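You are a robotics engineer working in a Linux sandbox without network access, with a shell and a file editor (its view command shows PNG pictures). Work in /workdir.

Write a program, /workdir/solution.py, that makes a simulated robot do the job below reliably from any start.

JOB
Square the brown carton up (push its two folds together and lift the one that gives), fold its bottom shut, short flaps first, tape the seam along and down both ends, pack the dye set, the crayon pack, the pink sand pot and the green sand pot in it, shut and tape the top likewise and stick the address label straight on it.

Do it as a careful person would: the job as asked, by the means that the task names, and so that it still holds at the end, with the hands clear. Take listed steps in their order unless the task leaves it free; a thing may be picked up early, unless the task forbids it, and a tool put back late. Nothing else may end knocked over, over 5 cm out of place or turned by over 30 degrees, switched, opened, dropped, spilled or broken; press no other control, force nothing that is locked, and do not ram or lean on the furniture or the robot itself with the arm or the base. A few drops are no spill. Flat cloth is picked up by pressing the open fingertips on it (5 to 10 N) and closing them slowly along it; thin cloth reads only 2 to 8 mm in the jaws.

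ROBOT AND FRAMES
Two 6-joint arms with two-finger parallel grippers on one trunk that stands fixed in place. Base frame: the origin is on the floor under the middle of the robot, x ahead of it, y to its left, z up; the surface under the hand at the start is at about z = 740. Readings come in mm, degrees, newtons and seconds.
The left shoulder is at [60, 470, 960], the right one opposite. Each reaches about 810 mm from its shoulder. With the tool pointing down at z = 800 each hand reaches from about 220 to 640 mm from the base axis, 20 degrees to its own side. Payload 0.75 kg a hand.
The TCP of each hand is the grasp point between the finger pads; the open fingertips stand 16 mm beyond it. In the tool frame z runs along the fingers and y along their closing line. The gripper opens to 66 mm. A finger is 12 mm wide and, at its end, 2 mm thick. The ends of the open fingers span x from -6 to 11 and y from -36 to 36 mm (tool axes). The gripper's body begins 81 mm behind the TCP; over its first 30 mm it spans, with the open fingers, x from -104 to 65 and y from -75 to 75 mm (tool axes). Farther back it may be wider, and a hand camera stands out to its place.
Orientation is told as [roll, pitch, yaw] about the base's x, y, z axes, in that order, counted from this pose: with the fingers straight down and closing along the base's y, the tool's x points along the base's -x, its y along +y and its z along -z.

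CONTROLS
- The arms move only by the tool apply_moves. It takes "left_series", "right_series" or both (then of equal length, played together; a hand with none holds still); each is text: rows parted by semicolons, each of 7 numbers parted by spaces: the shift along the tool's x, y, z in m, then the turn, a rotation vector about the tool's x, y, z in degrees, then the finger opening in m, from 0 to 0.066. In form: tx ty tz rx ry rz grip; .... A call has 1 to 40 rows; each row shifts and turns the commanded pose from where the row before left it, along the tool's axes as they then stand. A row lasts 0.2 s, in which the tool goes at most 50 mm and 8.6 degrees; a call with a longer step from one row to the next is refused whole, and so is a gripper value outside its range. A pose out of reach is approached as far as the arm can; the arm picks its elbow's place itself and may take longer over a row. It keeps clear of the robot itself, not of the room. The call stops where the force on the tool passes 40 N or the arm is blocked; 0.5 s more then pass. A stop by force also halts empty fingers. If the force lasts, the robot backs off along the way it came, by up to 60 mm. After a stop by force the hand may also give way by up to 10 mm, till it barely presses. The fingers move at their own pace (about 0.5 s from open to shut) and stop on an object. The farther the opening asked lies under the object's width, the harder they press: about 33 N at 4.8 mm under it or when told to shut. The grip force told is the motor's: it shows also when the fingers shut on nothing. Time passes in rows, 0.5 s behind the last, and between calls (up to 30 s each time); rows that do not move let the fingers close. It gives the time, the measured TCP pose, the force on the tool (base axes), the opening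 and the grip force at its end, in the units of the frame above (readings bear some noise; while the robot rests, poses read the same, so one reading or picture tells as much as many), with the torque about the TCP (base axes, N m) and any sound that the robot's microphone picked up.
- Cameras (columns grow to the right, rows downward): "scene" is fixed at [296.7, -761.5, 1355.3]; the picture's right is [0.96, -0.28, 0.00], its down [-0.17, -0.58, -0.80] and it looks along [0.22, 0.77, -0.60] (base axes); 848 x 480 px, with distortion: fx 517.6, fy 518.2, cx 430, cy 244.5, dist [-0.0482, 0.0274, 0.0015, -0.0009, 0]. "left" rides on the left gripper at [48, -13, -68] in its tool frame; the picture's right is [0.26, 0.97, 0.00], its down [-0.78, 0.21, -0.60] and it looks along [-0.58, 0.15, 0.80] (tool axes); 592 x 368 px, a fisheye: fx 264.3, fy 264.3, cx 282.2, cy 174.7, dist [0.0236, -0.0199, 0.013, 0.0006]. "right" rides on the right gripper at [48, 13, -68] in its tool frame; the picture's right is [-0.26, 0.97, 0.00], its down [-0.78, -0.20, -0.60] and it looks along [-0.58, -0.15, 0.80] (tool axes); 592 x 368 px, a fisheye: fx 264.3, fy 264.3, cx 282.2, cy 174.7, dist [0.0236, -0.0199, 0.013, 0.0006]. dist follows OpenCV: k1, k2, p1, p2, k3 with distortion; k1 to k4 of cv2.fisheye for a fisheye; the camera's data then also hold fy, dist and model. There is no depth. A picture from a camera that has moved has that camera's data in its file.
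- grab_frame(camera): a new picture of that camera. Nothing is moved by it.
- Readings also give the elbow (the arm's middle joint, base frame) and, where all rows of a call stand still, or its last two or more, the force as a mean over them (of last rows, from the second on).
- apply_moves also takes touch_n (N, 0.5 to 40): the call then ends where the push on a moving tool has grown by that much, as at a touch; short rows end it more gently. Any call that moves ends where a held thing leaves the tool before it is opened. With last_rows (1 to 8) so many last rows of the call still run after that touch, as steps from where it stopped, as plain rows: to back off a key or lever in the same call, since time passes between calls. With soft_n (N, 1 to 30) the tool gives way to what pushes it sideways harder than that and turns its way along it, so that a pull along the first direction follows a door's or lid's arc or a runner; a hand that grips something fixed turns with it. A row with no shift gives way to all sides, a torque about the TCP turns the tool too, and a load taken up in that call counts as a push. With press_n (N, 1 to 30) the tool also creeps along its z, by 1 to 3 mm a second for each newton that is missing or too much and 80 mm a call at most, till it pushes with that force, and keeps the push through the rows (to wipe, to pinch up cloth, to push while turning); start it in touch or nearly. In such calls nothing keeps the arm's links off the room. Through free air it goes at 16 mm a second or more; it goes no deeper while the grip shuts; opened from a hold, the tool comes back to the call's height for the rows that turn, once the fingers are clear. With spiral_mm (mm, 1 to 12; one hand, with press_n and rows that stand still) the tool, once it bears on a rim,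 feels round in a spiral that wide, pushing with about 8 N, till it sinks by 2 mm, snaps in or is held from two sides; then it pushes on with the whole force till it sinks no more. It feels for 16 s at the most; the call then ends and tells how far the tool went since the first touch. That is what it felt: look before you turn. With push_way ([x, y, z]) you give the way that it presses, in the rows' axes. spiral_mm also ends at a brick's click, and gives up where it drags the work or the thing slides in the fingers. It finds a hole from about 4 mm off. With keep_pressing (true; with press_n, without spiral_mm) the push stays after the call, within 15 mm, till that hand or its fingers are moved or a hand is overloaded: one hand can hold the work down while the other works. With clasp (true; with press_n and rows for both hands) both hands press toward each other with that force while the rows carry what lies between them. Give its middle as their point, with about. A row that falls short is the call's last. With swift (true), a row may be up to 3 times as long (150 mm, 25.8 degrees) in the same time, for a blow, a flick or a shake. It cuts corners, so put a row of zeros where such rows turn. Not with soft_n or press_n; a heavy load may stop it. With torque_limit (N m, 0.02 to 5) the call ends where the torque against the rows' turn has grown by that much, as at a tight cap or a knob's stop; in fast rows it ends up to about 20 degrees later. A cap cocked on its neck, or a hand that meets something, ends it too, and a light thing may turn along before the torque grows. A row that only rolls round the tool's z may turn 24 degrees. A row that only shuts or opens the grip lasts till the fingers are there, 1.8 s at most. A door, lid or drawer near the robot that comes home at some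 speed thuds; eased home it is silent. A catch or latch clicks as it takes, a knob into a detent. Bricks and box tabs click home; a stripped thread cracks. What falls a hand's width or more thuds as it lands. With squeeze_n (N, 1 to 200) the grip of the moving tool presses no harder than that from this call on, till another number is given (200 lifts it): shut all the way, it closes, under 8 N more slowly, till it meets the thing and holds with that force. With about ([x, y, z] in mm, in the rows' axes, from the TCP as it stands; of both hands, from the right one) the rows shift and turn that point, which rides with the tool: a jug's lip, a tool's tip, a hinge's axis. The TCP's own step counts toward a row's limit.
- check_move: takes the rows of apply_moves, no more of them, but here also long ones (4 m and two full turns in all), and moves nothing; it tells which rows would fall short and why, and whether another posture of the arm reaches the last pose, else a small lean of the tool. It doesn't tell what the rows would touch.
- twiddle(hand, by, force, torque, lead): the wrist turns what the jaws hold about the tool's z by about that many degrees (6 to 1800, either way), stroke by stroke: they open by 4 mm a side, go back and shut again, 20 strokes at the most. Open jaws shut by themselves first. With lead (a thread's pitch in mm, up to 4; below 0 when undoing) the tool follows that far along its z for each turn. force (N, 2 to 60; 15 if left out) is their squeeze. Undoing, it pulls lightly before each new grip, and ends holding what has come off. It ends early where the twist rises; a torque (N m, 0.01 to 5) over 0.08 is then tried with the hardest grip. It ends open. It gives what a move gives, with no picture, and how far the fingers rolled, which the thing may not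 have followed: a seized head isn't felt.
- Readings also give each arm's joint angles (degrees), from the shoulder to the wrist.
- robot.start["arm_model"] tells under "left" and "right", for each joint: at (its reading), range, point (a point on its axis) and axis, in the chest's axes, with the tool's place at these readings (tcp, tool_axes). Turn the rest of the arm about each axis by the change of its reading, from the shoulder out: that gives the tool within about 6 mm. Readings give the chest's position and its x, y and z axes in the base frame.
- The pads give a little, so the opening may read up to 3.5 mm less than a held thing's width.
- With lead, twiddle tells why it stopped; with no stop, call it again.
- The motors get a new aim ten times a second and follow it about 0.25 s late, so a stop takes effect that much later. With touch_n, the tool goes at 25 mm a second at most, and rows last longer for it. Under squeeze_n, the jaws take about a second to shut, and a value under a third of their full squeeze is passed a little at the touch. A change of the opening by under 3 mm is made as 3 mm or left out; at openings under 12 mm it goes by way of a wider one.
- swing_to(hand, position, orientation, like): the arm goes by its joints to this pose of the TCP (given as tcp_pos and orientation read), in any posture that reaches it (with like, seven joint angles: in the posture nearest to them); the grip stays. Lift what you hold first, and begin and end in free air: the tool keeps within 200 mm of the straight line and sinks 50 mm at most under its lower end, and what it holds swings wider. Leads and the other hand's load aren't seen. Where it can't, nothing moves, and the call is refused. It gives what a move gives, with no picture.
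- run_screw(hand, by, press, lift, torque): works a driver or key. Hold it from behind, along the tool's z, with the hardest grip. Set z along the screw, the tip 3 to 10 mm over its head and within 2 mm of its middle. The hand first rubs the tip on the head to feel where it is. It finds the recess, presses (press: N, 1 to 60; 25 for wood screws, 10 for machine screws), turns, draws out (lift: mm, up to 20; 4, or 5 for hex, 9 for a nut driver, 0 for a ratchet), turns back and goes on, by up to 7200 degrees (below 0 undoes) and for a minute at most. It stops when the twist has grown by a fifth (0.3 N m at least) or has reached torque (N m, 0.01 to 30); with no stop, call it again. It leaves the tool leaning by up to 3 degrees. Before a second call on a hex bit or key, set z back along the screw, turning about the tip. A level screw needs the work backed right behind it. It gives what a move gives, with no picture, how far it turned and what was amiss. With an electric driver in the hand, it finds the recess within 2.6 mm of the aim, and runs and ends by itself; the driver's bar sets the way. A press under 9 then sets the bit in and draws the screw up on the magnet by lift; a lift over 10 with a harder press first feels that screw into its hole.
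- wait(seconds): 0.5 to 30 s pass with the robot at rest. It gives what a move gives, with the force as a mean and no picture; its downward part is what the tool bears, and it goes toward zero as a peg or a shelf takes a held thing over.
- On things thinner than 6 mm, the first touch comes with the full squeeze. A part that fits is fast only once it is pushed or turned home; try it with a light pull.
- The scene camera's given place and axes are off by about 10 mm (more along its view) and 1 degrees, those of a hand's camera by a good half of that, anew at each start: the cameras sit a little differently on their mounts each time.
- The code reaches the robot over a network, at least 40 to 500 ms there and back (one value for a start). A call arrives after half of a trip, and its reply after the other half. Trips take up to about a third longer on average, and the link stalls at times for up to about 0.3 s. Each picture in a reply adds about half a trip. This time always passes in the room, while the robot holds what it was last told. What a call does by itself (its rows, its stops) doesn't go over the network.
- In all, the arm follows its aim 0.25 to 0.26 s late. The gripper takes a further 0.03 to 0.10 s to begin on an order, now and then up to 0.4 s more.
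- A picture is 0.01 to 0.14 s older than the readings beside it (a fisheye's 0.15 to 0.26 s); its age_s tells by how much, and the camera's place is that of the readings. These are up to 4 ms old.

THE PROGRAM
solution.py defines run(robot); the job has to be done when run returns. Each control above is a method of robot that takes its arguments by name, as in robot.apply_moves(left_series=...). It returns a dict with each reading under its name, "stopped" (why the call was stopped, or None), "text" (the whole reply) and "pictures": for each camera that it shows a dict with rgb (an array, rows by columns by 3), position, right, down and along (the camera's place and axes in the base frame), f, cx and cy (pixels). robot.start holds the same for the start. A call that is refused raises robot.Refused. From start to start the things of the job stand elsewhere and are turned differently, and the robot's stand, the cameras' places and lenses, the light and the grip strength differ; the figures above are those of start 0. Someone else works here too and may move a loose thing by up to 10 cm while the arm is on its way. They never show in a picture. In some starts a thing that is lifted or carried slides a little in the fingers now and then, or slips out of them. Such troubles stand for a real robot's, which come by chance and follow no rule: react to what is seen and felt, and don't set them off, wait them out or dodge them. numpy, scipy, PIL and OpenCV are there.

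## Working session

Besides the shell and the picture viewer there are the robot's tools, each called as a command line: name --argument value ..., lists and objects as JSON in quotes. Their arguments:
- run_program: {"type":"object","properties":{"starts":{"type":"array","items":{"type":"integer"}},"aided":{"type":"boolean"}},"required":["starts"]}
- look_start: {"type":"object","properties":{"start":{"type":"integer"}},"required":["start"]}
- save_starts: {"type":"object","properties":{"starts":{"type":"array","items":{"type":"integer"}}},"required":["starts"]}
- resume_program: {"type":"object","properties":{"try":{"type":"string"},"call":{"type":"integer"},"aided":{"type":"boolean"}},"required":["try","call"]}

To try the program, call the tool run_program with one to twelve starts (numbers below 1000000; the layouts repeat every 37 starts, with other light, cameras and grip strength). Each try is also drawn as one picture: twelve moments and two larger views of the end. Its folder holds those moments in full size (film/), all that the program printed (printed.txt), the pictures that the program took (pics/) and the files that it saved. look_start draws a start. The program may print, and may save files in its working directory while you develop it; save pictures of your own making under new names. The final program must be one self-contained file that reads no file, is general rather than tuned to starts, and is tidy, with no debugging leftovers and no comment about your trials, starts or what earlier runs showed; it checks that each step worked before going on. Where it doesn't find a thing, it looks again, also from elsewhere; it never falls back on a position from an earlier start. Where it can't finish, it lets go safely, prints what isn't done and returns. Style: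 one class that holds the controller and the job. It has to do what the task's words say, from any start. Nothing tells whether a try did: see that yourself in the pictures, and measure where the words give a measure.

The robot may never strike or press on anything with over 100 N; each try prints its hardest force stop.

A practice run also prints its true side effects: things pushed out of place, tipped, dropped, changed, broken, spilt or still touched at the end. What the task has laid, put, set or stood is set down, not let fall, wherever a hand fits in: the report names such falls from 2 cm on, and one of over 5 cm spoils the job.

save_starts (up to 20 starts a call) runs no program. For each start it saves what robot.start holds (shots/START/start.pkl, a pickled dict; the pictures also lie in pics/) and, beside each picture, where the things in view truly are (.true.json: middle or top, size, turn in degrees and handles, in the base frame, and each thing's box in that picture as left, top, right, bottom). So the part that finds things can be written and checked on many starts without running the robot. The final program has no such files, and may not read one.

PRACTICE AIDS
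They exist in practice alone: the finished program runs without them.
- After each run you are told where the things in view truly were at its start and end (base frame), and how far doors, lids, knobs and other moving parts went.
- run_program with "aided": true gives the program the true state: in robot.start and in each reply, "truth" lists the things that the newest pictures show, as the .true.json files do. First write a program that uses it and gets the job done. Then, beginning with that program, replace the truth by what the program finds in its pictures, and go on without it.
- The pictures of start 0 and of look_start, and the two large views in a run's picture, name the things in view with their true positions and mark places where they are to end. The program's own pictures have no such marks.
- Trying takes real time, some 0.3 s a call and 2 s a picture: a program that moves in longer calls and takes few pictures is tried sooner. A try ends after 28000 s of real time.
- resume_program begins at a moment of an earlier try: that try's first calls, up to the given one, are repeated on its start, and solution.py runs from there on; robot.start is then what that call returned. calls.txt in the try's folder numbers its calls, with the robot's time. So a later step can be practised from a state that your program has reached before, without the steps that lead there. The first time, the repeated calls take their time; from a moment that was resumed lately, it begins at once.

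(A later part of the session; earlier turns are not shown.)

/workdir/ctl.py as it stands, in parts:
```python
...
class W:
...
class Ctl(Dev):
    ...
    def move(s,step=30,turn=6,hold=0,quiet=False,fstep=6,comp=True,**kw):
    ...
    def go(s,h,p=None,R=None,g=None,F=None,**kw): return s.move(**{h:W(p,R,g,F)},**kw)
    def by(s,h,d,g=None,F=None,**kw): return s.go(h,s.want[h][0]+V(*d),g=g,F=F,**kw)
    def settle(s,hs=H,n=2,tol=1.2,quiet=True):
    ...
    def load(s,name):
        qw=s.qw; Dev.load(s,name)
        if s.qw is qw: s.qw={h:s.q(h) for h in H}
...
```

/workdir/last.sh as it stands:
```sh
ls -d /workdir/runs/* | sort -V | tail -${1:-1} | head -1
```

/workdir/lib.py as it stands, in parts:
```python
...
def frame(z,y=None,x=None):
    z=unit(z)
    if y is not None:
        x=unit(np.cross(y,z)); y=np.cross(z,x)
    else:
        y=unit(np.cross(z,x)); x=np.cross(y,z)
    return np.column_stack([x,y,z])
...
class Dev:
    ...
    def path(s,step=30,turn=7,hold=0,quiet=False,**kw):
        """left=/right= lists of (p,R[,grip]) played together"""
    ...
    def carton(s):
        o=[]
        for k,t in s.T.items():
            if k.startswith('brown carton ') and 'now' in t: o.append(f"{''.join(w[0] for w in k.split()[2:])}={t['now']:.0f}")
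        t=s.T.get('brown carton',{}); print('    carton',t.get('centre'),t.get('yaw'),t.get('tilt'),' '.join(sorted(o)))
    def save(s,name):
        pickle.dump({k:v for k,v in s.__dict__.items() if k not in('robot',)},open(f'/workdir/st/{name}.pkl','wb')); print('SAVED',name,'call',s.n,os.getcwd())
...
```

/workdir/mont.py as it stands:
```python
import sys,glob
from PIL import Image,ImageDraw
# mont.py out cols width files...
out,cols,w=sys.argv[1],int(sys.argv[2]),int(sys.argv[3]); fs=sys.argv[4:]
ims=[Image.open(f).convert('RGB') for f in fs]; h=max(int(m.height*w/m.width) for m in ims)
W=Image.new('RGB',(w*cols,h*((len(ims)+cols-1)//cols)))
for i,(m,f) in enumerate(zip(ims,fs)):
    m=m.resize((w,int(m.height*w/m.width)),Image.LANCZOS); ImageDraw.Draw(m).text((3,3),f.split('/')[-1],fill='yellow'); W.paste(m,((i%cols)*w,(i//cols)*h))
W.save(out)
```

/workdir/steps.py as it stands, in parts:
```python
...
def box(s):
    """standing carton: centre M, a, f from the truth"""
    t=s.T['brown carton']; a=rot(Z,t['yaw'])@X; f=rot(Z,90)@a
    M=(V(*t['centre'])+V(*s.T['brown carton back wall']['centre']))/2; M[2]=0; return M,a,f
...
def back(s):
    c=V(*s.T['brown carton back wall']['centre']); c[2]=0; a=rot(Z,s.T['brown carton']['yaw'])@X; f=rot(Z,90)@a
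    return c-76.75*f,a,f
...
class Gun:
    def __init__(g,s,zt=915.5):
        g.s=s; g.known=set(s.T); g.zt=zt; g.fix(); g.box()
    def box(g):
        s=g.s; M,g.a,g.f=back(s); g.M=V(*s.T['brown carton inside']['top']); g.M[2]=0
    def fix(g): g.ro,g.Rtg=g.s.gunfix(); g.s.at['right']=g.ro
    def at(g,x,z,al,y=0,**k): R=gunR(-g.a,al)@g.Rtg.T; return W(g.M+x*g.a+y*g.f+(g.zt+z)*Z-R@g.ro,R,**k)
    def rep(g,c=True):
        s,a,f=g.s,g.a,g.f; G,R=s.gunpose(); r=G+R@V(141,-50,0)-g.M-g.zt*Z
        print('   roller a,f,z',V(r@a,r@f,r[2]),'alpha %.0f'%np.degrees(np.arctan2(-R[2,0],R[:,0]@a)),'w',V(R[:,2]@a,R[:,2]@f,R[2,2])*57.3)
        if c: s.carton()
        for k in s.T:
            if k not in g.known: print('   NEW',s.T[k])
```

```bash
cd /workdir; bash lg | sed -e 's/ eo=.*F=/ F=/'; d=$(bash last.sh)/pics; cat > crop.py <<'E'
import sys
from PIL import Image,ImageDraw
# crop.py out x0,y0,x1,y1 scale cols files...
b=[int(v) for v in sys.argv[2].split(',')]; k=float(sys.argv[3]); c=int(sys.argv[4]); fs=sys.argv[5:]
w,h=int((b[2]-b[0])*k),int((b[3]-b[1])*k); W=Image.new('RGB',(w*c,h*((len(fs)+c-1)//c)))
for i,f in enumerate(fs):
    m=Image.open(f).convert('RGB').crop(b).resize((w,h),Image.LANCZOS); ImageDraw.Draw(m).text((3,3),f.split('/')[-1],fill='yellow'); W.paste(m,(i%c*w,i//c*h))
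W.save(sys.argv[1])
E
python3 crop.py v/a.png 280,150,560,400 2 3 $d/*scene.png
```

```text
   gun  roller [ 429.4 -161.3  931.8] in tool [-163.   -28.7  109.4] slip(u,v,w) [0.  1.6 2.2] alpha 63 w [-11. -56.  -1.]
[152|348]  r p=[ 382.  -149.5 1121.5] e=[-3.7 -6.1  2.9] F=[-4.5 -2.3 -5.7] g=21.9/23.1  
   roller a,f,z [54.8 -0.4 10.6] alpha 65 w [  0.1 -57.3  -1. ]
[153|349]  r p=[ 382.9 -149.6 1121.9] e=[-2.8 -6.2  3.3] F=[-3.3 -0.8  3. ] g=21.9/22.9  
     {'heard': 'rip'}
[154|350]  r p=[ 383.3 -150.  1122. ] e=[-2.4 -6.6  3.4] F=[-1.1  0.2  4.4] g=21.9/22.7  
[155|351]  r p=[ 383.1 -149.9 1121.9] e=[-2.6 -6.5  3.3] F=[-1.8 -1.   5. ] g=21.9/22.7  
[156|352]  r p=[ 382.9 -149.7 1121.9] e=[-2.8 -6.3  3.3] F=[1.9 0.3 7.7] g=21.9/22.9  
[157|353]  r p=[ 381.8 -148.5 1121.2] e=[-3.9 -5.1  2.6] F=[-0.7  1.   7.4] g=21.9/23.0  
[158|354]  r p=[ 381.7 -148.4 1121.2] e=[-4.  -5.   2.6] F=[-0.8  1.4  8.6] g=21.9/22.8  
[159|355]  r p=[ 381.6 -148.3 1121.1] e=[-4.1 -4.9  2.5] F=[ 0.8  2.3 10.9] g=21.9/23.3  
[160|356]  r p=[ 380.8 -148.  1120.9] e=[-4.9 -4.6  2.3] F=[ 1.3  2.2 10.9] g=21.9/22.7  
   roller a,f,z [54.8 -1.9 10.7] alpha 65 w [  0.5 -57.3  -0.1]
[161|358]  r p=[ 391.6 -148.7 1123.1] e=[-8.7 -1.9  4.5] F=[-5.6 -1.2 11. ] g=21.9/23.0  
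     {'heard': 'rip'}
   roller a,f,z [57.3 -1.1 10.2] alpha 67 w [ -0.2 -57.3  -0. ]
[162|360]  r p=[ 401.9 -150.8 1123.1] e=[-8.2 -1.7  4.5] F=[-3.2 -0.4  9.4] g=21.9/22.8  
   roller a,f,z [67.5 -1.1 10.2] alpha 67 w [ -0.2 -57.3   0.1]
[163|361]  r p=[ 412.1 -153.2 1123.1] e=[-7.7 -1.9  4.5] F=[-4.8 -0.4  6.6] g=21.9/22.6  
     {'heard': 'rip'}
   roller a,f,z [78.6 -0.8 10.2] alpha 67 w [ -0.2 -57.3   0.1]
[164|363]  r p=[ 422.9 -155.6 1122.9] e=[-6.7 -2.   4.3] F=[-4.7 -0.8  4. ] g=21.9/22.9  
     {'heard': 'rip'}
   roller a,f,z [90.  -0.9 10.2] alpha 67 w [ -0.2 -57.3  -0. ]
[165|364]  r p=[ 431.5 -157.7 1123.1] e=[-7.8 -1.9  4.5] F=[-5.9 -0.8  3.9] g=21.9/23.0  
   roller a,f,z [100.4  -0.9  10.3] alpha 66 w [  0.  -57.3   0. ]
[166|366]  r p=[ 433.  -161.3 1124.6] e=[-6.3 -5.5 -3. ] F=[-2.8  0.5 -7. ] g=21.9/22.7  
   roller a,f,z [100.5  -7.1  11.2] alpha 67 w [  0.2 -57.3   1. ]
[167|367]  r p=[ 433.6 -161.2 1139.3] e=[-5.7 -5.4 -3.3] F=[ 1.   0.4 -6. ] g=21.9/23.1  
   roller a,f,z [99.2 -7.3 26.1] alpha 67 w [ -0.  -57.3   1.1]
[168|368]  r p=[ 434.9 -161.6 1153.2] e=[-4.4 -5.8 -4.4] F=[ 0.3  0.5 -7. ] g=21.9/23.0  
   roller a,f,z [102.2  -7.9  40.2] alpha 67 w [ -0.  -57.3   1.1]
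[169|370]  r p=[ 434.6 -161.5 1175.8] e=[-4.7 -5.7 -1.8] F=[-4.7 -1.8 -7.4] g=21.9/23.3  
   roller a,f,z [102.2  -7.6  63.2] alpha 67 w [ -0.  -57.3   1. ]
[170|372]  r p=[ 435.5 -160.5 1203.8] e=[-3.8 -4.7 -3.8] F=[-5.8 -3.  -8.2] g=21.9/23.3  
   roller a,f,z [103.   -6.4  91.2] alpha 67 w [ -0.  -57.3   1. ]
    carton [362.0, -222.0, 864.0] -13.0 90 bbf=90 btf=-1 bw=93 fbf=90 ftf=2 lbf=90 ltf=-1 lw=87 rbf=92 rtf=1 rw=87
[173|377]  r p=[ 432.5 -159.2 1127.2] e=[-2.7 -4.3  5.7] F=[ 2.1 -0.5  4.8] g=21.9/23.2  
     {'heard': 'snap, rip'}
   roller a,f,z [12.4 -0.5 10.4] alpha 92 w [ -2.9 -57.2   0.2]
[174|378]  r p=[ 432.9 -159.2 1127.1] e=[-2.3 -4.3  5.6] F=[-2.1 -1.4  5.1] g=21.9/22.9  
[175|379]  r p=[ 433.3 -159.3 1127. ] e=[-1.9 -4.4  5.5] F=[ 4.1  1.7 11.3] g=21.9/22.9  
[176|380]  r p=[ 433.3 -159.4 1127. ] e=[-1.9 -4.5  5.5] F=[ 3.1  0.5 11.4] g=21.9/23.1  
[177|381]  r p=[ 433.6 -159.5 1126.9] e=[-1.6 -4.6  5.4] F=[-0.1  0.6 10.9] g=21.9/22.7  
[178|382]  r p=[ 433.8 -159.8 1126.7] e=[-1.4 -4.9  5.2] F=[ 0.   0.9 12. ] g=21.9/22.7  
[179|383]  r p=[ 433.7 -159.8 1126.7] e=[-1.5 -4.9  5.2] F=[ 2.3 -0.1 12.6] g=21.9/23.1  
[180|384]  r p=[ 433.9 -159.9 1126.6] e=[-1.3 -5.   5.1] F=[ 4.1  1.5 13.7] g=21.9/23.1  
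[181|386]  r p=[ 422.4 -160.  1126.7] e=[-3.1 -7.4  5.2] F=[ 5.3  2.3 11.3] g=21.9/23.3  
   roller a,f,z [ 2.6 -4.   9.5] alpha 92 w [ -2.7 -57.2   0.2]
[182|387]  r p=[ 414.1 -158.6 1126.9] e=[-1.6 -8.2  5.4] F=[ 5.1  1.4 10.6] g=21.9/23.0  
     {'heard': 'rip'}
   roller a,f,z [-5.8 -7.6 10.6] alpha 92 w [  1.3 -57.3   0.2]
[183|388]  r p=[ 403.8 -156.2 1127.4] e=[-2.2 -8.1  5.9] F=[ 4.5  1.2 10.9] g=21.9/23.1  
   roller a,f,z [-14.2  -5.    9.9] alpha 92 w [ -1.8 -57.3   0.2]
[184|390]  r p=[ 394.6 -154.4 1127.2] e=[-1.7 -8.5  5.7] F=[ 4.6  1.8 12.7] g=21.9/22.6  
     {'heard': 'rip'}
   roller a,f,z [-23.5  -5.2   9.9] alpha 92 w [ -1.7 -57.3   0.2]
[185|391]  r p=[ 384.7 -151.8 1127. ] e=[-1.8 -8.2  5.5] F=[ 5.3  1.5 12.5] g=21.9/22.4  
   roller a,f,z [-33.6  -5.5  10.9] alpha 92 w [ -1.7 -57.3   0.2]
[187|397]  r p=[ 295.5 -132.9 1119.9] e=[-7.4 -8.6  1.3] F=[ 2.1  2.3 11.4] g=21.9/23.2  
     {'heard': 'rip'}
   roller a,f,z [-40.5  -7.7  10.2] alpha 67 w [ -1.3 -57.3   0.1]
[188|398]  r p=[ 289.5 -131.9 1118.2] e=[-3.7 -9.8 -0.4] F=[ 1.7  2.2 10.8] g=21.9/22.9  
   roller a,f,z [-41.   -8.   10.5] alpha 65 w [ -1.8 -57.3   0. ]
[189|400]  r p=[ 281.3 -130.5 1115.3] e=[ -2.1 -10.7  -3.3] F=[ 3.2  2.7 10.1] g=22.1/22.8  
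   roller a,f,z [-42.3  -8.5  10.2] alpha 63 w [ -2.  -57.3  -0.1]
[190|401]  r p=[ 273.4 -129.3 1112.8] e=[ -0.3 -11.7  -5.8] F=[3.1 1.4 9.2] g=22.7/23.4  
   roller a,f,z [-41.9  -9.   11.2] alpha 60 w [ -1.3 -57.3  -0. ]
[191|402]  r p=[ 264.5 -127.9 1111.2] e=[  0.6 -12.6  -7.4] F=[3.1 1.9 8.1] g=23.0/23.3  
   roller a,f,z [-50.   -9.   10.4] alpha 60 w [ -1.  -57.3  -0. ]
[192|405]  r p=[ 263.5 -120.6 1200.2] e=[-0.4 -5.3 -7.4] F=[-2.  -3.1 -7.7] g=21.9/22.9  
     {'heard': 'rip'}
   roller a,f,z [-75.5   0.7  91.1] alpha 68 w [ -1.  -57.3  -1. ]
    carton [361.0, -222.0, 864.0] -13.0 90 bbf=90 btf=-1 bw=93 fbf=90 ftf=2 lbf=90 ltf=-1 lw=87 rbf=92 rtf=1 rw=87
SAVED gunup call 193 /workdir/runs/041_start9
```

View /workdir/v/a.png

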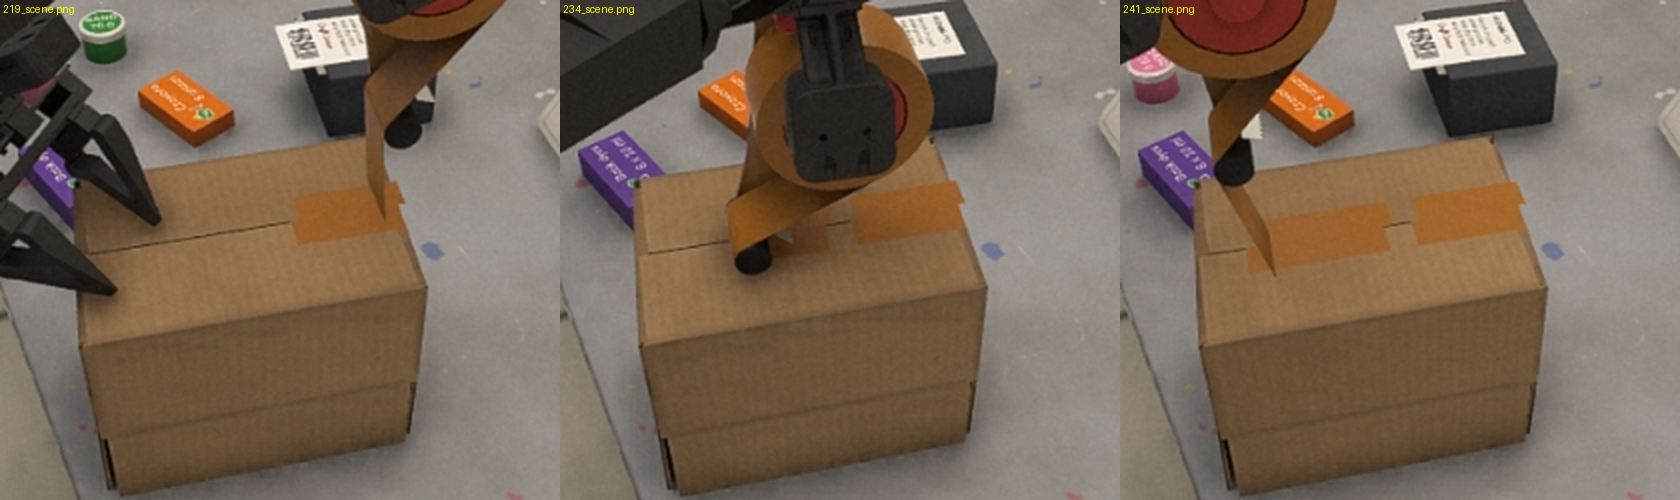

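```bash
cd /workdir
python3 - <<'E'
t=open('steps.py').read()
t=t.replace("s=g.s; M,g.a,g.f=back(s); g.M=V(*s.T['brown carton inside']['top']); g.M[2]=0","s=g.s; g.M,g.a,g.f=box(s)").replace("zt=915.5","zt=913.75")
open('steps.py','w').write(t)
E
cat > solution.py <<'E'
import sys; sys.path.insert(0,'/workdir')
from steps import *
def run(robot):
    s=Ctl(robot); s.load('gunmid'); g=Gun(s); at=g.at; a=g.a
    s.move(right=at(70,25,92),step=8,turn=4); s.settle('right'); g.fix(); g.rep(0)
    s.move(right=at(70,12,92,F=-6*Z),step=4); g.rep(0)
    s.move(right=at(105,12,100,F=-6*Z+1*a),step=4,turn=3); g.rep(0)
    s.move(right=at(113,12,104),step=4,turn=3); g.rep(0)
    s.move(right=at(121,8,106,F=-3*Z-2*a),step=3,turn=3); g.rep(0)
    s.move(right=at(122,0,108,F=-1*Z-4*a),step=3,turn=3); g.rep(0)
    for z in (-10,-20,-30,-40,-50,-60,-70):
        s.move(right=at(116,z,108,F=-1*Z-4.5*a),step=4); g.rep(0)
    s.carton(); s.save('gundown')
    s.move(right=at(150,-60,100,F=0*Z),step=6); g.rep(0)
    s.move(right=at(160,0,90),step=6); g.rep(0)
    s.move(right=at(160,60,80),step=6); g.rep(0)
    s.pic('scene'); s.pic('right'); s.save('gunup')
E
python3 dry.py gunmid
```

```text
dry ok, time 381.99999999999983
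```

resume_program --try "038_start9" --call 151 --aided true

```text
start 9: the program ran to its end; ended at 383 s after 20 calls; force stops 0; side effects: party carton back bottom is still touched; party carton front bottom is still touched; party gun is still touched; picture: runs/042_start9/film.png
truly, at the start (base frame, mm): brown carton middle [437.0, -64.0, 742.0], turned -93.0 degrees; dye set middle [321.0, 134.0, 756.0], turned 102.0 degrees; brown carton inside top [395.0, -62.0, 818.0], turned -93.0 degrees; crayon pack middle [460.0, 193.0, 751.0], turned 107.0 degrees; sand pot middle [335.0, 304.0, 759.0], turned -78.0 degrees; sand pot middle [422.0, 339.0, 759.0], turned -13.0 degrees; address label middle [611.0, 151.0, 815.0], turned -103.0 degrees; brown carton left bottom flap middle [356.0, -25.0, 748.0], turned to 0.0 degrees (shut 90.0, open 0.0); brown carton front bottom flap middle [351.0, -60.0, 742.0], turned to 0.0 degrees (shut 90.0, open 0.0); brown carton left wall middle [439.0, -29.0, 748.0], turned to 2.0 degrees (shut 90.0, open 0.0); brown carton back bottom flap middle [343.0, -209.0, 751.0], turned to 0.0 degrees (shut 90.0, open 0.0); brown carton left top flap middle [521.0, -33.0, 748.0], turned to 0.0 degrees (shut 90.0, open 0.0); brown carton back wall middle [429.0, -214.0, 751.0], turned to 178.0 degrees (shut 90.0, open 0.0); brown carton front top flap middle [523.0, -69.0, 742.0], turned to 0.0 degrees (shut 90.0, open 0.0); brown carton right bottom flap middle [345.0, -245.0, 744.0], turned to -0.0 degrees (shut 90.0, open 0.0); brown carton right wall middle [427.0, -249.0, 744.0], turned to 2.0 degrees (shut 90.0, open 0.0)
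truly, at the end (base frame, mm): brown carton middle [361.0, -222.0, 864.0], turned -13.0 degrees; dye set middle [321.0, 134.0, 756.0], turned 102.0 degrees; brown carton inside top [379.0, -147.0, 906.0], turned -13.0 degrees; sand pot middle [422.0, 339.0, 759.0], turned -13.0 degrees; address label middle [611.0, 151.0, 815.0], turned -103.0 degrees; brown carton left bottom flap middle [310.0, -133.0, 908.0], turned to 90.3 degrees (shut 90.0, open 0.0); brown carton left wall middle [273.0, -122.0, 864.0], turned to 87.4 degrees (shut 90.0, open 0.0); brown carton front bottom flap middle [370.0, -185.0, 912.0], turned to 90.3 degrees (shut 90.0, open 0.0); red tape gun middle [564.0, -191.0, 1105.0], turned -29.0 degrees; brown carton back bottom flap middle [394.0, -111.0, 912.0], turned to 90.3 degrees (shut 90.0, open 0.0); brown carton back wall middle [402.0, -74.0, 864.0], turned to 92.6 degrees (shut 90.0, open 0.0); brown carton left top flap middle [272.0, -122.0, 782.0], turned to -1.2 degrees (shut 90.0, open 0.0); brown carton right bottom flap middle [454.0, -163.0, 907.0], turned to 91.7 degrees (shut 90.0, open 0.0); brown carton front top flap middle [362.0, -221.0, 778.0], turned to 1.4 degrees (shut 90.0, open 0.0); brown carton right wall middle [491.0, -173.0, 864.0], turned to 87.4 degrees (shut 90.0, open 0.0); brown carton right top flap middle [490.0, -173.0, 782.0], turned to 0.8 degrees (shut 90.0, open 0.0)
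truly, parts that move: brown carton left bottom flap turns from 90 (shut) to 0 (open) degrees: 0 at the start, 0 to 90.3 on the way, 90.3 at the end; brown carton front bottom flap turns from 90 (shut) to 0 (open) degrees: 0 at the start, 0 to 90.3 on the way, 90.3 at the end; brown carton left wall turns from 90 (shut) to 0 (open) degrees: 2 at the start, 2 to 87.4 on the way, 87.4 at the end; brown carton back bottom flap turns from 90 (shut) to 0 (open) degrees: 0 at the start, 0 to 90.4 on the way, 90.3 at the end; brown carton left top flap turns from 90 (shut) to 0 (open) degrees: 0 at the start, -1.2 to 0 on the way, -1.2 at the end; brown carton back wall turns from 90 (shut) to 0 (open) degrees: 178 at the start, 92.6 to 178 on the way, 92.6 at the end; brown carton front top flap turns from 90 (shut) to 0 (open) degrees: 0 at the start, 0 to 1.9 on the way, 1.4 at the end; brown carton right bottom flap turns from 90 (shut) to 0 (open) degrees: -0 at the start, -0 to 91.7 on the way, 91.7 at the end
```

```bash
cd /workdir; bash lg | sed -e 's/ eo=.*F=/ F=/'; d=$(bash last.sh); python3 mont.py v/a.png 2 848 $d/pics/*scene.png $d/pics/*right.png; ls $d/film
```

```text
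   gun  roller [ 429.4 -161.3  931.8] in tool [-163.   -28.7  109.4] slip(u,v,w) [0.  1.6 2.2] alpha 63 w [-11. -56.  -1.]
[152|350]  r p=[ 489.3 -171.3 1138. ] e=[-3.8 -3.2  5.6] F=[-7.2 -2.  -7.6] g=21.9/23.1  
   gun  roller [ 446.3 -160.2  930.9] in tool [-167.   -34.5  117. ] slip(u,v,w) [ 2.4  1.6 -0. ] alpha 86 w [-15. -55.   0.]
   roller a,f,z [65.8  3.1 17.1] alpha 94 w [ -2.5 -57.2   0.1]
[155|354]  r p=[ 491.9 -171.2 1127.6] e=[ 0.9 -1.  -0.7] F=[6.  2.4 7.8] g=21.9/22.9  
     {'heard': 'rip'}
   roller a,f,z [67.7 -0.4 12. ] alpha 93 w [ -0.2 -57.3   0.1]
[156|358]  r p=[ 555.7 -185.4 1115.7] e=[ 3.5 -1.  -4.8] F=[-9.2 -2.2 -0.4] g=22.7/23.1  
     {'heard': 'rip, rip'}
   roller a,f,z [96.4 -2.  12.5] alpha 104 w [  1.8 -57.3   0.1]
[157|360]  r p=[ 577.8 -191.1 1110.4] e=[ 4.8 -1.9 -4.8] F=[-11.5  -1.1  -2.5] g=22.7/22.8  
   roller a,f,z [107.3  -3.3  12. ] alpha 108 w [  1.9 -57.3   0.1]
[158|362]  r p=[ 590.1 -190.1 1102.8] e=[ 2.9  2.4 -5.4] F=[-10.7  -2.3  -4.3] g=22.7/22.9  
   roller a,f,z [105.8  -0.4  12.2] alpha 112 w [  2.1 -57.3   0.2]
[159|364]  r p=[ 591.8 -185.8 1094.2] e=[-2.7  8.3 -2.8] F=[-3.6 -0.7 -1.6] g=22.7/23.0  
   roller a,f,z [95.2  6.8 11.1] alpha 116 w [  1.2 -57.3   0.1]
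[160|366]  r p=[ 584.5 -181.8 1087.7] e=[-4.1 11.   0.7] F=[15.   2.4  6.5] g=23.0/23.2  
     {'heard': 'rip'}
   roller a,f,z [77.  11.6 12. ] alpha 119 w [ -0.  -57.3  -0. ]
[161|367]  r p=[ 584.2 -181.  1080.6] e=[-4.4 11.8  3.6] F=[13.5  2.9  6.5] g=24.0/22.3  
     {'heard': 'rip'}
   roller a,f,z [68.7 11.7 12.2] alpha 123 w [  0.  -57.3   0. ]
[162|368]  r p=[ 582.9 -180.2 1070.5] e=[-5.7 12.6  3.5] F=[11.   2.5  5.2] g=25.1/23.0  
   roller a,f,z [54.3  9.6 13.8] alpha 127 w [ -3.6 -57.    5. ]
[163|370]  r p=[ 583.  -179.2 1059.5] e=[-5.6 13.6  2.5] F=[14.2  2.4  6.8] g=25.9/22.7  
     {'heard': 'rip'}
   roller a,f,z [45.9  6.5 13.6] alpha 131 w [ -5.8 -56.1   9.9]
[164|371]  r p=[ 582.2 -178.8 1052. ] e=[-6.4 14.   5. ] F=[13.4  2.6  7.4] g=27.0/22.3  
     {'heard': 'snap'}
   roller a,f,z [39.1  4.9 13.1] alpha 133 w [ -6.  -55.7  11.8]
[165|372]  r p=[ 582.8 -181.1 1050.4] e=[-5.8 11.7 13.4] F=[13.4  1.9 11.2] g=27.0/22.9  
   roller a,f,z [38.5  4.8 14.1] alpha 134 w [ -6.6 -55.7  11.9]
[166|374]  r p=[ 585.1 -184.3 1046.6] e=[-3.5  8.5 19.6] F=[12.1  0.2 15.3] g=27.8/22.8  
   roller a,f,z [38.6  3.5 14.4] alpha 136 w [ -6.8 -55.6  11.9]
    carton [362.0, -222.0, 864.0] -13.0 90 bbf=90 btf=-1 bw=93 fbf=90 ftf=1 lbf=90 ltf=-1 lw=87 rbf=92 rtf=1 rw=87
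SAVED gundown call 166 /workdir/runs/042_start9
[167|375]  r p=[ 593.3 -184.5 1058. ] e=[-2.7 10.   9.5] F=[-0.1 -0.2  4.8] g=31.1/23.2  
     {'heard': 'rip, snap, rip'}
   roller a,f,z [54.  -1.6 14.7] alpha 132 w [ -7.1 -55.2  13.8]
[168|379]  r p=[ 575.7 -187.8 1107.2] e=[  3.9   1.1 -10.4] F=[12.4  2.3  0.8] g=26.7/23.4  
   roller a,f,z [102.8 -26.4  14.6] alpha 108 w [ -3.6 -56.1  11. ]
[169|382]  r p=[ 541.3 -179.1 1166. ] e=[  4.5   1.7 -14.5] F=[10.2  2.  -1. ] g=21.6/23.1  
     {'heard': 'snap'}
   roller a,f,z [158.   -5.8  44.7] alpha 82 w [  2.  -57.2   2.1]
SAVED gunup call 171 /workdir/runs/042_start9
00_346s.png
01_346s.png
02_365s.png
03_365s.png
04_365s.png
05_365s.png
06_382s.png
07_382s.png
08_382s.png
09_382s.png
10_383s.png
11_383s.png
```

View /workdir/v/a.png

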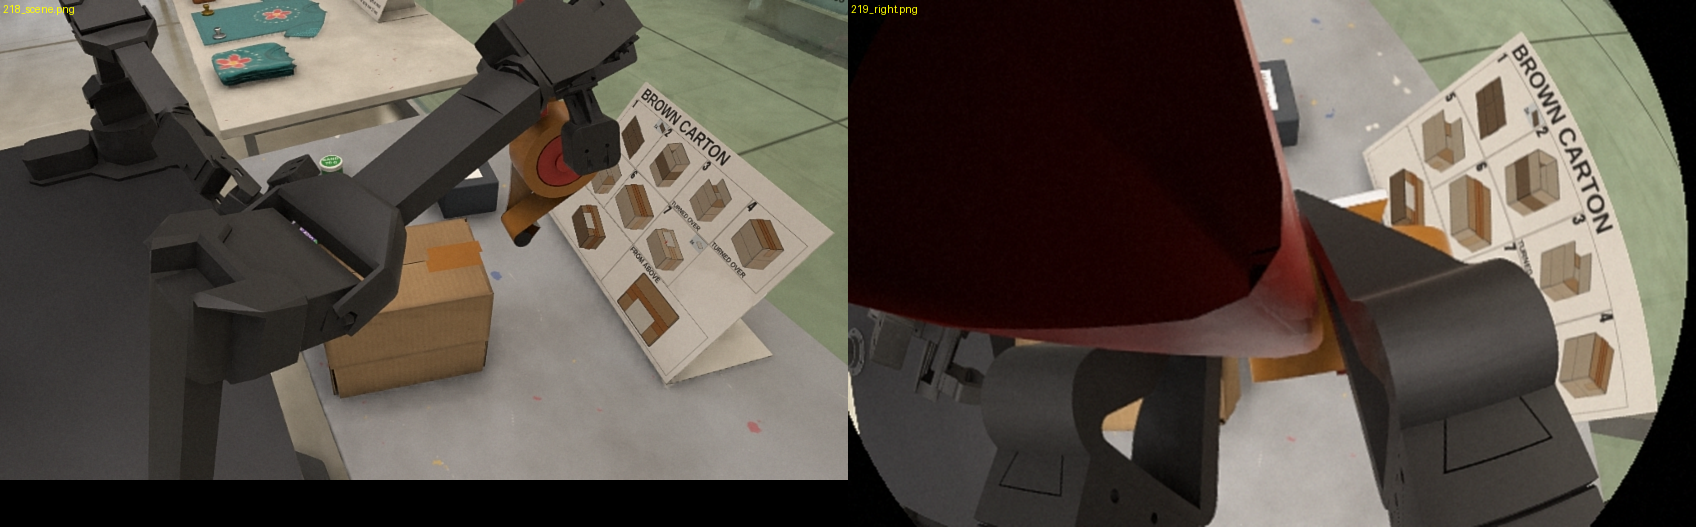

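```bash
cd /workdir
cat > solution.py <<'E'
import sys; sys.path.insert(0,'/workdir')
from steps import *
def run(robot):
    s=Ctl(robot); s.load('gunmid'); g=Gun(s); at=g.at; a=g.a
    s.move(right=at(80,25,85),step=8,turn=4); s.settle('right'); g.fix(); g.rep(0)
    s.move(right=at(80,12,85,F=-5*Z),step=4); g.rep(0)
    s.move(right=at(112,12,85,F=-5*Z+1.5*a),step=4,turn=3); g.rep(0)
    s.move(right=at(115,30,85,F=0*Z),step=6); g.rep(0)
    s.move(right=at(150,25,100),step=8,turn=4); g.rep(0)
    s.move(right=at(148,-8,110),step=8,turn=4); g.rep(0); s.pic('scene'); s.save('guncorner')
    s.move(right=at(125,-8,110),step=4); g.rep(0)
    for F in (2,3,4): s.move(right=at(125-3*F,-8,110,F=-F*a),step=4); g.rep(0)
    for z in (-20,-30,-40,-50,-60,-70):
        s.move(right=at(113,z,110),step=4); g.rep(0)
    s.carton(); s.pic('scene'); s.save('gundown')
E
python3 dry.py gunmid
```

```text
Traceback (most recent call last):
  File "/workdir/dry.py", line 36, in <module>
    runpy.run_path('/workdir/solution.py')['run'](m)
    ~~~~~~~~~~~~~~~~~~~~~~~~~~~~~~~~~~~~~~~~~~~~~^^^
  File "/workdir/solution.py", line 10, in run
    s.move(right=at(148,-8,110),step=8,turn=4); g.rep(0); s.pic('scene'); s.save('guncorner')
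    ~~~~~~^^^^^^^^^^^^^^^^^^^^^^^^^^^^^^^^^^^^
  File "/workdir/ctl.py", line 54, in move
    q=s.joints(h,p,R,q0); way=np.clip(way+(q-q0)/.12,-1,1) if comp else way; q0=q
  File "/workdir/ctl.py", line 21, in joints
    if q is None or (q<LIM[:,0]).any() or (q>LIM[:,1]).any(): raise RuntimeError(f'unreachable {h} {p} {rpy(R)} {q}')
                                                              ^^^^^^^^^^^^^^^^^^^^^^^^^^^^^^^^^^^^^^^^^^^^^^^^^^^^^^^
RuntimeError: unreachable right [ 613.2 -190.7 1101.9] [ -23.7   53.7 -122.5] None
```

```bash
cd /workdir; sed -i 's/at(150,25,100)/at(145,25,95)/; s/at(148,-8,110)/at(143,-8,103)/; s/,110)/,108)/g; s/,110,F/,108,F/' solution.py; python3 dry.py gunmid
```

```text
dry ok, time 375.1999999999999
```

resume_program --try "038_start9" --call 151 --aided true

```text
start 9: the program ran to its end; ended at 376 s after 20 calls; force stops 0; side effects: party carton back bottom is still touched; party carton front bottom is still touched; party gun is still touched; picture: runs/043_start9/film.png
truly, at the start (base frame, mm): brown carton middle [437.0, -64.0, 742.0], turned -93.0 degrees; dye set middle [321.0, 134.0, 756.0], turned 102.0 degrees; brown carton inside top [395.0, -62.0, 818.0], turned -93.0 degrees; crayon pack middle [460.0, 193.0, 751.0], turned 107.0 degrees; sand pot middle [335.0, 304.0, 759.0], turned -78.0 degrees; sand pot middle [422.0, 339.0, 759.0], turned -13.0 degrees; address label middle [611.0, 151.0, 815.0], turned -103.0 degrees; brown carton left bottom flap middle [356.0, -25.0, 748.0], turned to 0.0 degrees (shut 90.0, open 0.0); brown carton front bottom flap middle [351.0, -60.0, 742.0], turned to 0.0 degrees (shut 90.0, open 0.0); brown carton left wall middle [439.0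, -29.0, 748.0], turned to 2.0 degrees (shut 90.0, open 0.0); brown carton back bottom flap middle [343.0, -209.0, 751.0], turned to 0.0 degrees (shut 90.0, open 0.0); brown carton left top flap middle [521.0, -33.0, 748.0], turned to 0.0 degrees (shut 90.0, open 0.0); brown carton back wall middle [429.0, -214.0, 751.0], turned to 178.0 degrees (shut 90.0, open 0.0); brown carton front top flap middle [523.0, -69.0, 742.0], turned to 0.0 degrees (shut 90.0, open 0.0); brown carton right bottom flap middle [345.0, -245.0, 744.0], turned to -0.0 degrees (shut 90.0, open 0.0); brown carton right wall middle [427.0, -249.0, 744.0], turned to 2.0 degrees (shut 90.0, open 0.0)
truly, at the end (base frame, mm): brown carton middle [362.0, -219.0, 864.0], turned -12.0 degrees; dye set middle [321.0, 134.0, 756.0], turned 102.0 degrees; brown carton inside top [377.0, -144.0, 906.0], turned -12.0 degrees; crayon pack middle [461.0, 194.0, 751.0], turned 107.0 degrees; sand pot middle [335.0, 304.0, 759.0], turned -78.0 degrees; sand pot middle [422.0, 339.0, 759.0], turned -13.0 degrees; address label middle [611.0, 151.0, 815.0], turned -103.0 degrees; brown carton left bottom flap middle [308.0, -131.0, 908.0], turned to 90.2 degrees (shut 90.0, open 0.0); brown carton left wall middle [271.0, -122.0, 864.0], turned to 87.4 degrees (shut 90.0, open 0.0); brown carton front bottom flap middle [370.0, -182.0, 912.0], turned to 90.3 degrees (shut 90.0, open 0.0); red tape gun middle [584.0, -193.0, 946.0], turned 169.0 degrees; brown carton back bottom flap middle [391.0, -108.0, 912.0], turned to 90.3 degrees (shut 90.0, open 0.0); brown carton back wall middle [399.0, -70.0, 864.0], turned to 92.6 degrees (shut 90.0, open 0.0); brown carton left top flap middle [270.0, -122.0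, 782.0], turned to -1.2 degrees (shut 90.0, open 0.0); brown carton right bottom flap middle [453.0, -158.0, 907.0], turned to 91.7 degrees (shut 90.0, open 0.0); brown carton right wall middle [490.0, -167.0, 864.0], turned to 87.4 degrees (shut 90.0, open 0.0)
truly, parts that move: brown carton left bottom flap turns from 90 (shut) to 0 (open) degrees: 0 at the start, 0 to 90.3 on the way, 90.2 at the end; brown carton front bottom flap turns from 90 (shut) to 0 (open) degrees: 0 at the start, 0 to 90.3 on the way, 90.3 at the end; brown carton left wall turns from 90 (shut) to 0 (open) degrees: 2 at the start, 2 to 87.4 on the way, 87.4 at the end; brown carton back bottom flap turns from 90 (shut) to 0 (open) degrees: 0 at the start, 0 to 90.4 on the way, 90.3 at the end; brown carton left top flap turns from 90 (shut) to 0 (open) degrees: 0 at the start, -1.2 to 0 on the way, -1.2 at the end; brown carton back wall turns from 90 (shut) to 0 (open) degrees: 178 at the start, 92.6 to 178 on the way, 92.6 at the end; brown carton front top flap turns from 90 (shut) to 0 (open) degrees: 0 at the start, 0 to 1.9 on the way, 1.3 at the end; brown carton right bottom flap turns from 90 (shut) to 0 (open) degrees: -0 at the start, -0 to 91.7 on the way, 91.7 at the end
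```

```bash
cd /workdir; bash lg | sed -e 's/ eo=.*F=/ F=/'; d=$(bash last.sh); python3 crop.py v/a.png 400,150,620,370 3 2 $d/pics/*scene.png
```

```text
   gun  roller [ 429.4 -161.3  931.8] in tool [-163.   -28.7  109.4] slip(u,v,w) [0.  1.6 2.2] alpha 63 w [-11. -56.  -1.]
[152|350]  r p=[ 476.1 -169.2 1141. ] e=[-3.4 -4.2  4.8] F=[-6.7 -2.  -7.5] g=21.9/23.1  
   gun  roller [ 457.7 -164.4  932.2] in tool [-167.9  -33.8  114.9] slip(u,v,w) [-0.   1.5  0.4] alpha 87 w [-13. -56.  -0.]
   roller a,f,z [77.9  1.6 18.5] alpha 87 w [ -0.1 -57.3  -0.1]
[155|354]  r p=[ 476.4 -167.3 1130.6] e=[-1.  -0.6 -0.6] F=[6.8 1.7 7. ] g=21.9/22.9  
     {'heard': 'rip'}
   roller a,f,z [76.   0.9 12. ] alpha 86 w [ -1.8 -57.3  -0.1]
[156|356]  r p=[ 509.7 -174.5 1130.1] e=[ 1.1 -0.6 -1.1] F=[-6.3 -1.9  2.9] g=21.9/23.1  
     {'heard': 'rip'}
   roller a,f,z [105.6   2.1  11.9] alpha 87 w [ -2.9 -57.2   0. ]
[157|358]  r p=[ 512.8 -176.1 1141.5] e=[ 1.3 -1.5 -7.7] F=[-8.2 -1.7 -7.7] g=21.9/22.8  
   roller a,f,z [111.7  -4.7  23.4] alpha 86 w [  1.6 -57.3   0.9]
[158|360]  r p=[ 578.9 -188.9 1132.5] e=[ 3.6  0.4 -5.5] F=[-11.3  -2.4  -8.1] g=21.9/22.9  
   roller a,f,z [143.8   2.9  19.8] alpha 97 w [ -1.5 -57.3   0.2]
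[159|362]  r p=[ 603.7 -195.8 1092. ] e=[ 3.9 -0.8 -3.7] F=[-7.8 -1.3 -5.5] g=21.9/23.0  
   roller a,f,z [144.9   0.1 -12.7] alpha 104 w [ -0.5 -57.3   0.6]
SAVED guncorner call 160 /workdir/runs/043_start9
[161|364]  r p=[ 603.4 -194.9 1084.4] e=[ 5.3 -0.3 -3.6] F=[-2.5 -0.1 -3.8] g=21.9/23.2  
   roller a,f,z [128.5   2.3 -12.8] alpha 109 w [ -0.  -57.3   0.1]
[162|365]  r p=[ 599.7 -195.7 1074.4] e=[  7.4  -2.5 -13.6] F=[19.3  3.2 -1.5] g=21.9/22.3  
     {'heard': 'snap'}
   roller a,f,z [127.5   1.1 -24. ] alpha 108 w [ -2.  -57.3   0.9]
[163|366]  r p=[ 596.6 -196.1 1075.2] e=[  7.3  -3.5 -12.8] F=[18.2  1.8 -1. ] g=21.9/23.0  
   roller a,f,z [126.1  -1.2 -24.1] alpha 108 w [ -1.3 -57.3   1.1]
[164|367]  r p=[ 590.7 -189.  1076. ] e=[  4.3   2.9 -12. ] F=[ 9.1  0.  -5. ] g=22.4/22.7  
   roller a,f,z [124.5   6.7 -27. ] alpha 106 w [ -2.4 -57.2   0.9]
[165|369]  r p=[ 589.3 -189.4 1062.6] e=[  2.9   2.5 -13.4] F=[19.5  2.2 -1.7] g=22.7/22.3  
   roller a,f,z [125.    5.6 -41.8] alpha 105 w [ -2.3 -57.2   0.8]
[166|370]  r p=[ 588.1 -189.5 1052.5] e=[  1.7   2.4 -13.5] F=[20.2  2.4 -2. ] g=22.7/22.9  
   roller a,f,z [125.3   5.3 -52.7] alpha 105 w [ -2.2 -57.3   0.7]
[167|372]  r p=[ 588.  -189.6 1042.7] e=[  1.6   2.3 -13.3] F=[18.9  1.8 -1.7] g=22.7/22.8  
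   roller a,f,z [125.3   5.3 -62.7] alpha 105 w [ -2.2 -57.3   0.7]
[168|373]  r p=[ 588.2 -189.6 1033.3] e=[  1.8   2.3 -12.7] F=[17.5  1.8 -2.9] g=22.7/23.0  
   roller a,f,z [123.    5.1 -70.8] alpha 105 w [ -2.3 -57.2   0.8]
[169|374]  r p=[ 587.7 -189.9 1021.6] e=[  1.3   2.  -14.4] F=[17.6  3.1 -3.7] g=23.0/23.0  
   roller a,f,z [124.5   4.1 -83.7] alpha 105 w [ -2.2 -57.3   0.7]
[170|376]  r p=[ 586.9 -190.3 1013.9] e=[  0.5   1.6 -12.1] F=[12.3  1.4 -2.7] g=22.7/23.2  
   roller a,f,z [123.5   2.3 -91.7] alpha 105 w [ -1.  -57.3   0.6]
    carton [362.0, -219.0, 864.0] -12.0 90 bbf=90 btf=-1 bw=93 fbf=90 ftf=1 lbf=90 ltf=-1 lw=87 rbf=92 rtf=1 rw=87
SAVED gundown call 171 /workdir/runs/043_start9
```

View /workdir/v/a.png

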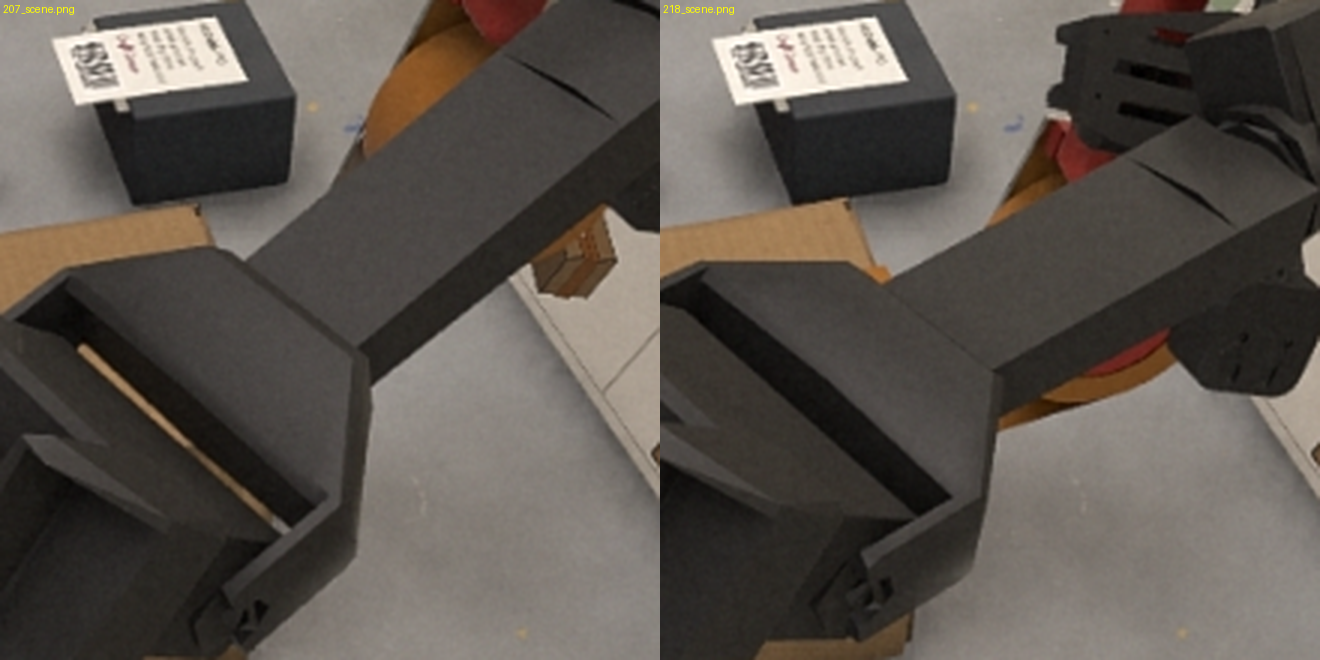

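```bash
cd /workdir; cat >> steps.py <<'E'
def putgun(s):
    P,R=s.gunhome; s.at['right']=np.zeros(3)
    s.move(right=[W(P+200*Z,R,F=4*Z)],step=25,turn=5,quiet=True); s.move(right=W(P+45*Z),step=20,quiet=True); s.move(right=W(P+3*Z,F=0*Z),step=8); s.go('right',g=50,hold=1,quiet=True); s.by('right',90*Z,quiet=True)
    print(s.T['red tape gun'])
def lookend(s,tag=None):
    M,a,f=box(s); x=rot(Z,-25)@a; R=frame(-Z,x=x); p=M+185*a-60*f+880*Z
    s.move(right=[W(p+60*Z-80*f,R,66),W(p)],quiet=True); s.pic('right',tag)
E
cat > solution.py <<'E'
import sys; sys.path.insert(0,'/workdir')
from steps import *
def run(robot):
    s=Ctl(robot); s.load('gundown'); g=Gun(s); at=g.at; a=g.a
    s.move(right=[at(140,-60,103,F=0*Z),at(140,40,90),at(100,60,70,y=-150)],step=15,turn=4); g.rep(0)
    putgun(s); lookend(s); s.pic('scene')
E
python3 dry.py gundown
```

```text
dry ok, time 400.4
```

resume_program --try "043_start9" --call 171 --aided true

```text
start 9: the program ran to its end; ended at 402 s after 9 calls; force stops 0; side effects: party carton back bottom is still touched; party carton front bottom is still touched; picture: runs/044_start9/film.png
truly, at the start (base frame, mm): brown carton middle [437.0, -64.0, 742.0], turned -93.0 degrees; dye set middle [321.0, 134.0, 756.0], turned 102.0 degrees; brown carton inside top [395.0, -62.0, 818.0], turned -93.0 degrees; crayon pack middle [460.0, 193.0, 751.0], turned 107.0 degrees; sand pot middle [335.0, 304.0, 759.0], turned -78.0 degrees; sand pot middle [422.0, 339.0, 759.0], turned -13.0 degrees; address label middle [611.0, 151.0, 815.0], turned -103.0 degrees; brown carton left bottom flap middle [356.0, -25.0, 748.0], turned to 0.0 degrees (shut 90.0, open 0.0); brown carton front bottom flap middle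 [351.0, -60.0, 742.0], turned to 0.0 degrees (shut 90.0, open 0.0); brown carton left wall middle [439.0, -29.0, 748.0], turned to 2.0 degrees (shut 90.0, open 0.0); brown carton back bottom flap middle [343.0, -209.0, 751.0], turned to 0.0 degrees (shut 90.0, open 0.0); brown carton left top flap middle [521.0, -33.0, 748.0], turned to 0.0 degrees (shut 90.0, open 0.0); brown carton back wall middle [429.0, -214.0, 751.0], turned to 178.0 degrees (shut 90.0, open 0.0); brown carton front top flap middle [523.0, -69.0, 742.0], turned to 0.0 degrees (shut 90.0, open 0.0); brown carton right bottom flap middle [345.0, -245.0, 744.0], turned to -0.0 degrees (shut 90.0, open 0.0); brown carton right wall middle [427.0, -249.0, 744.0], turned to 2.0 degrees (shut 90.0, open 0.0)
truly, at the end (base frame, mm): brown carton middle [362.0, -219.0, 864.0], turned -12.0 degrees; brown carton inside top [377.0, -144.0, 906.0], turned -12.0 degrees; crayon pack middle [461.0, 194.0, 751.0], turned 107.0 degrees; sand pot middle [335.0, 304.0, 759.0], turned -78.0 degrees; sand pot middle [422.0, 339.0, 759.0], turned -13.0 degrees; address label middle [611.0, 151.0, 815.0], turned -103.0 degrees; brown carton left bottom flap middle [308.0, -131.0, 908.0], turned to 90.1 degrees (shut 90.0, open 0.0); brown carton left wall middle [271.0, -122.0, 864.0], turned to 87.4 degrees (shut 90.0, open 0.0); brown carton front bottom flap middle [370.0, -182.0, 912.0], turned to 90.3 degrees (shut 90.0, open 0.0); brown carton right wall middle [490.0, -167.0, 864.0], turned to 87.4 degrees (shut 90.0, open 0.0); brown carton back bottom flap middle [391.0, -108.0, 912.0], turned to 90.3 degrees (shut 90.0, open 0.0); brown carton right bottom flap middle [453.0, -158.0, 907.0], turned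 to 91.6 degrees (shut 90.0, open 0.0); brown carton right top flap middle [490.0, -167.0, 782.0], turned to 0.8 degrees (shut 90.0, open 0.0); brown carton back wall middle [399.0, -70.0, 864.0], turned to 92.6 degrees (shut 90.0, open 0.0); brown carton left top flap middle [270.0, -122.0, 782.0], turned to -1.2 degrees (shut 90.0, open 0.0); brown carton front top flap middle [362.0, -218.0, 778.0], turned to 1.3 degrees (shut 90.0, open 0.0)
truly, parts that move: brown carton left bottom flap turns from 90 (shut) to 0 (open) degrees: 0 at the start, 0 to 90.3 on the way, 90.1 at the end; brown carton front bottom flap turns from 90 (shut) to 0 (open) degrees: 0 at the start, 0 to 90.3 on the way, 90.3 at the end; brown carton left wall turns from 90 (shut) to 0 (open) degrees: 2 at the start, 2 to 87.4 on the way, 87.4 at the end; brown carton back bottom flap turns from 90 (shut) to 0 (open) degrees: 0 at the start, 0 to 90.4 on the way, 90.3 at the end; brown carton left top flap turns from 90 (shut) to 0 (open) degrees: 0 at the start, -1.2 to 0 on the way, -1.2 at the end; brown carton back wall turns from 90 (shut) to 0 (open) degrees: 178 at the start, 92.6 to 178 on the way, 92.6 at the end; brown carton front top flap turns from 90 (shut) to 0 (open) degrees: 0 at the start, 0 to 1.9 on the way, 1.3 at the end; brown carton right bottom flap turns from 90 (shut) to 0 (open) degrees: -0 at the start, -0 to 91.7 on the way, 91.6 at the end
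```

```bash
cd /workdir; bash lg | sed -e 's/ eo=.*F=/ F=/'; d=$(bash last.sh); ls $d/pics;  python3 mont.py v/a.png 2 848 $(ls $d/pics/*.png | tail -2)
```

```text
   gun  roller [ 502.4 -174.   822.1] in tool [-170.6  -16.2  121.9] slip(u,v,w) [1.1 2.1 5.2] alpha 75 w [-14. -56.   1.]
[172|382]  r p=[ 410.6 -298.8 1175.9] e=[ 0.1  2.8 -4.6] F=[ 5.8  0.7 -2. ] g=22.1/23.1  
   roller a,f,z [  85.4 -139.6   55.1] alpha 73 w [ -0.5 -57.2  -3. ]
[175|392]  r p=[ 391.  -520.2  765.7] e=[-9.2  0.8  2.6] F=[-3.3  0.7  3. ] g=21.9/22.9  
{'name': 'red tape gun', 'centre': [441.0, -489.0, 769.0], 'size': [307.0, 125.0, 58.0], 'yaw': 11.0, 'tilt': 0, 'foot_top_z': [740.0, 798.0], 'handles': [[353.0, -523.0, 769.0]]}
220_scene.json
220_scene.png
229_right.json
229_right.png
230_scene.json
230_scene.png
```

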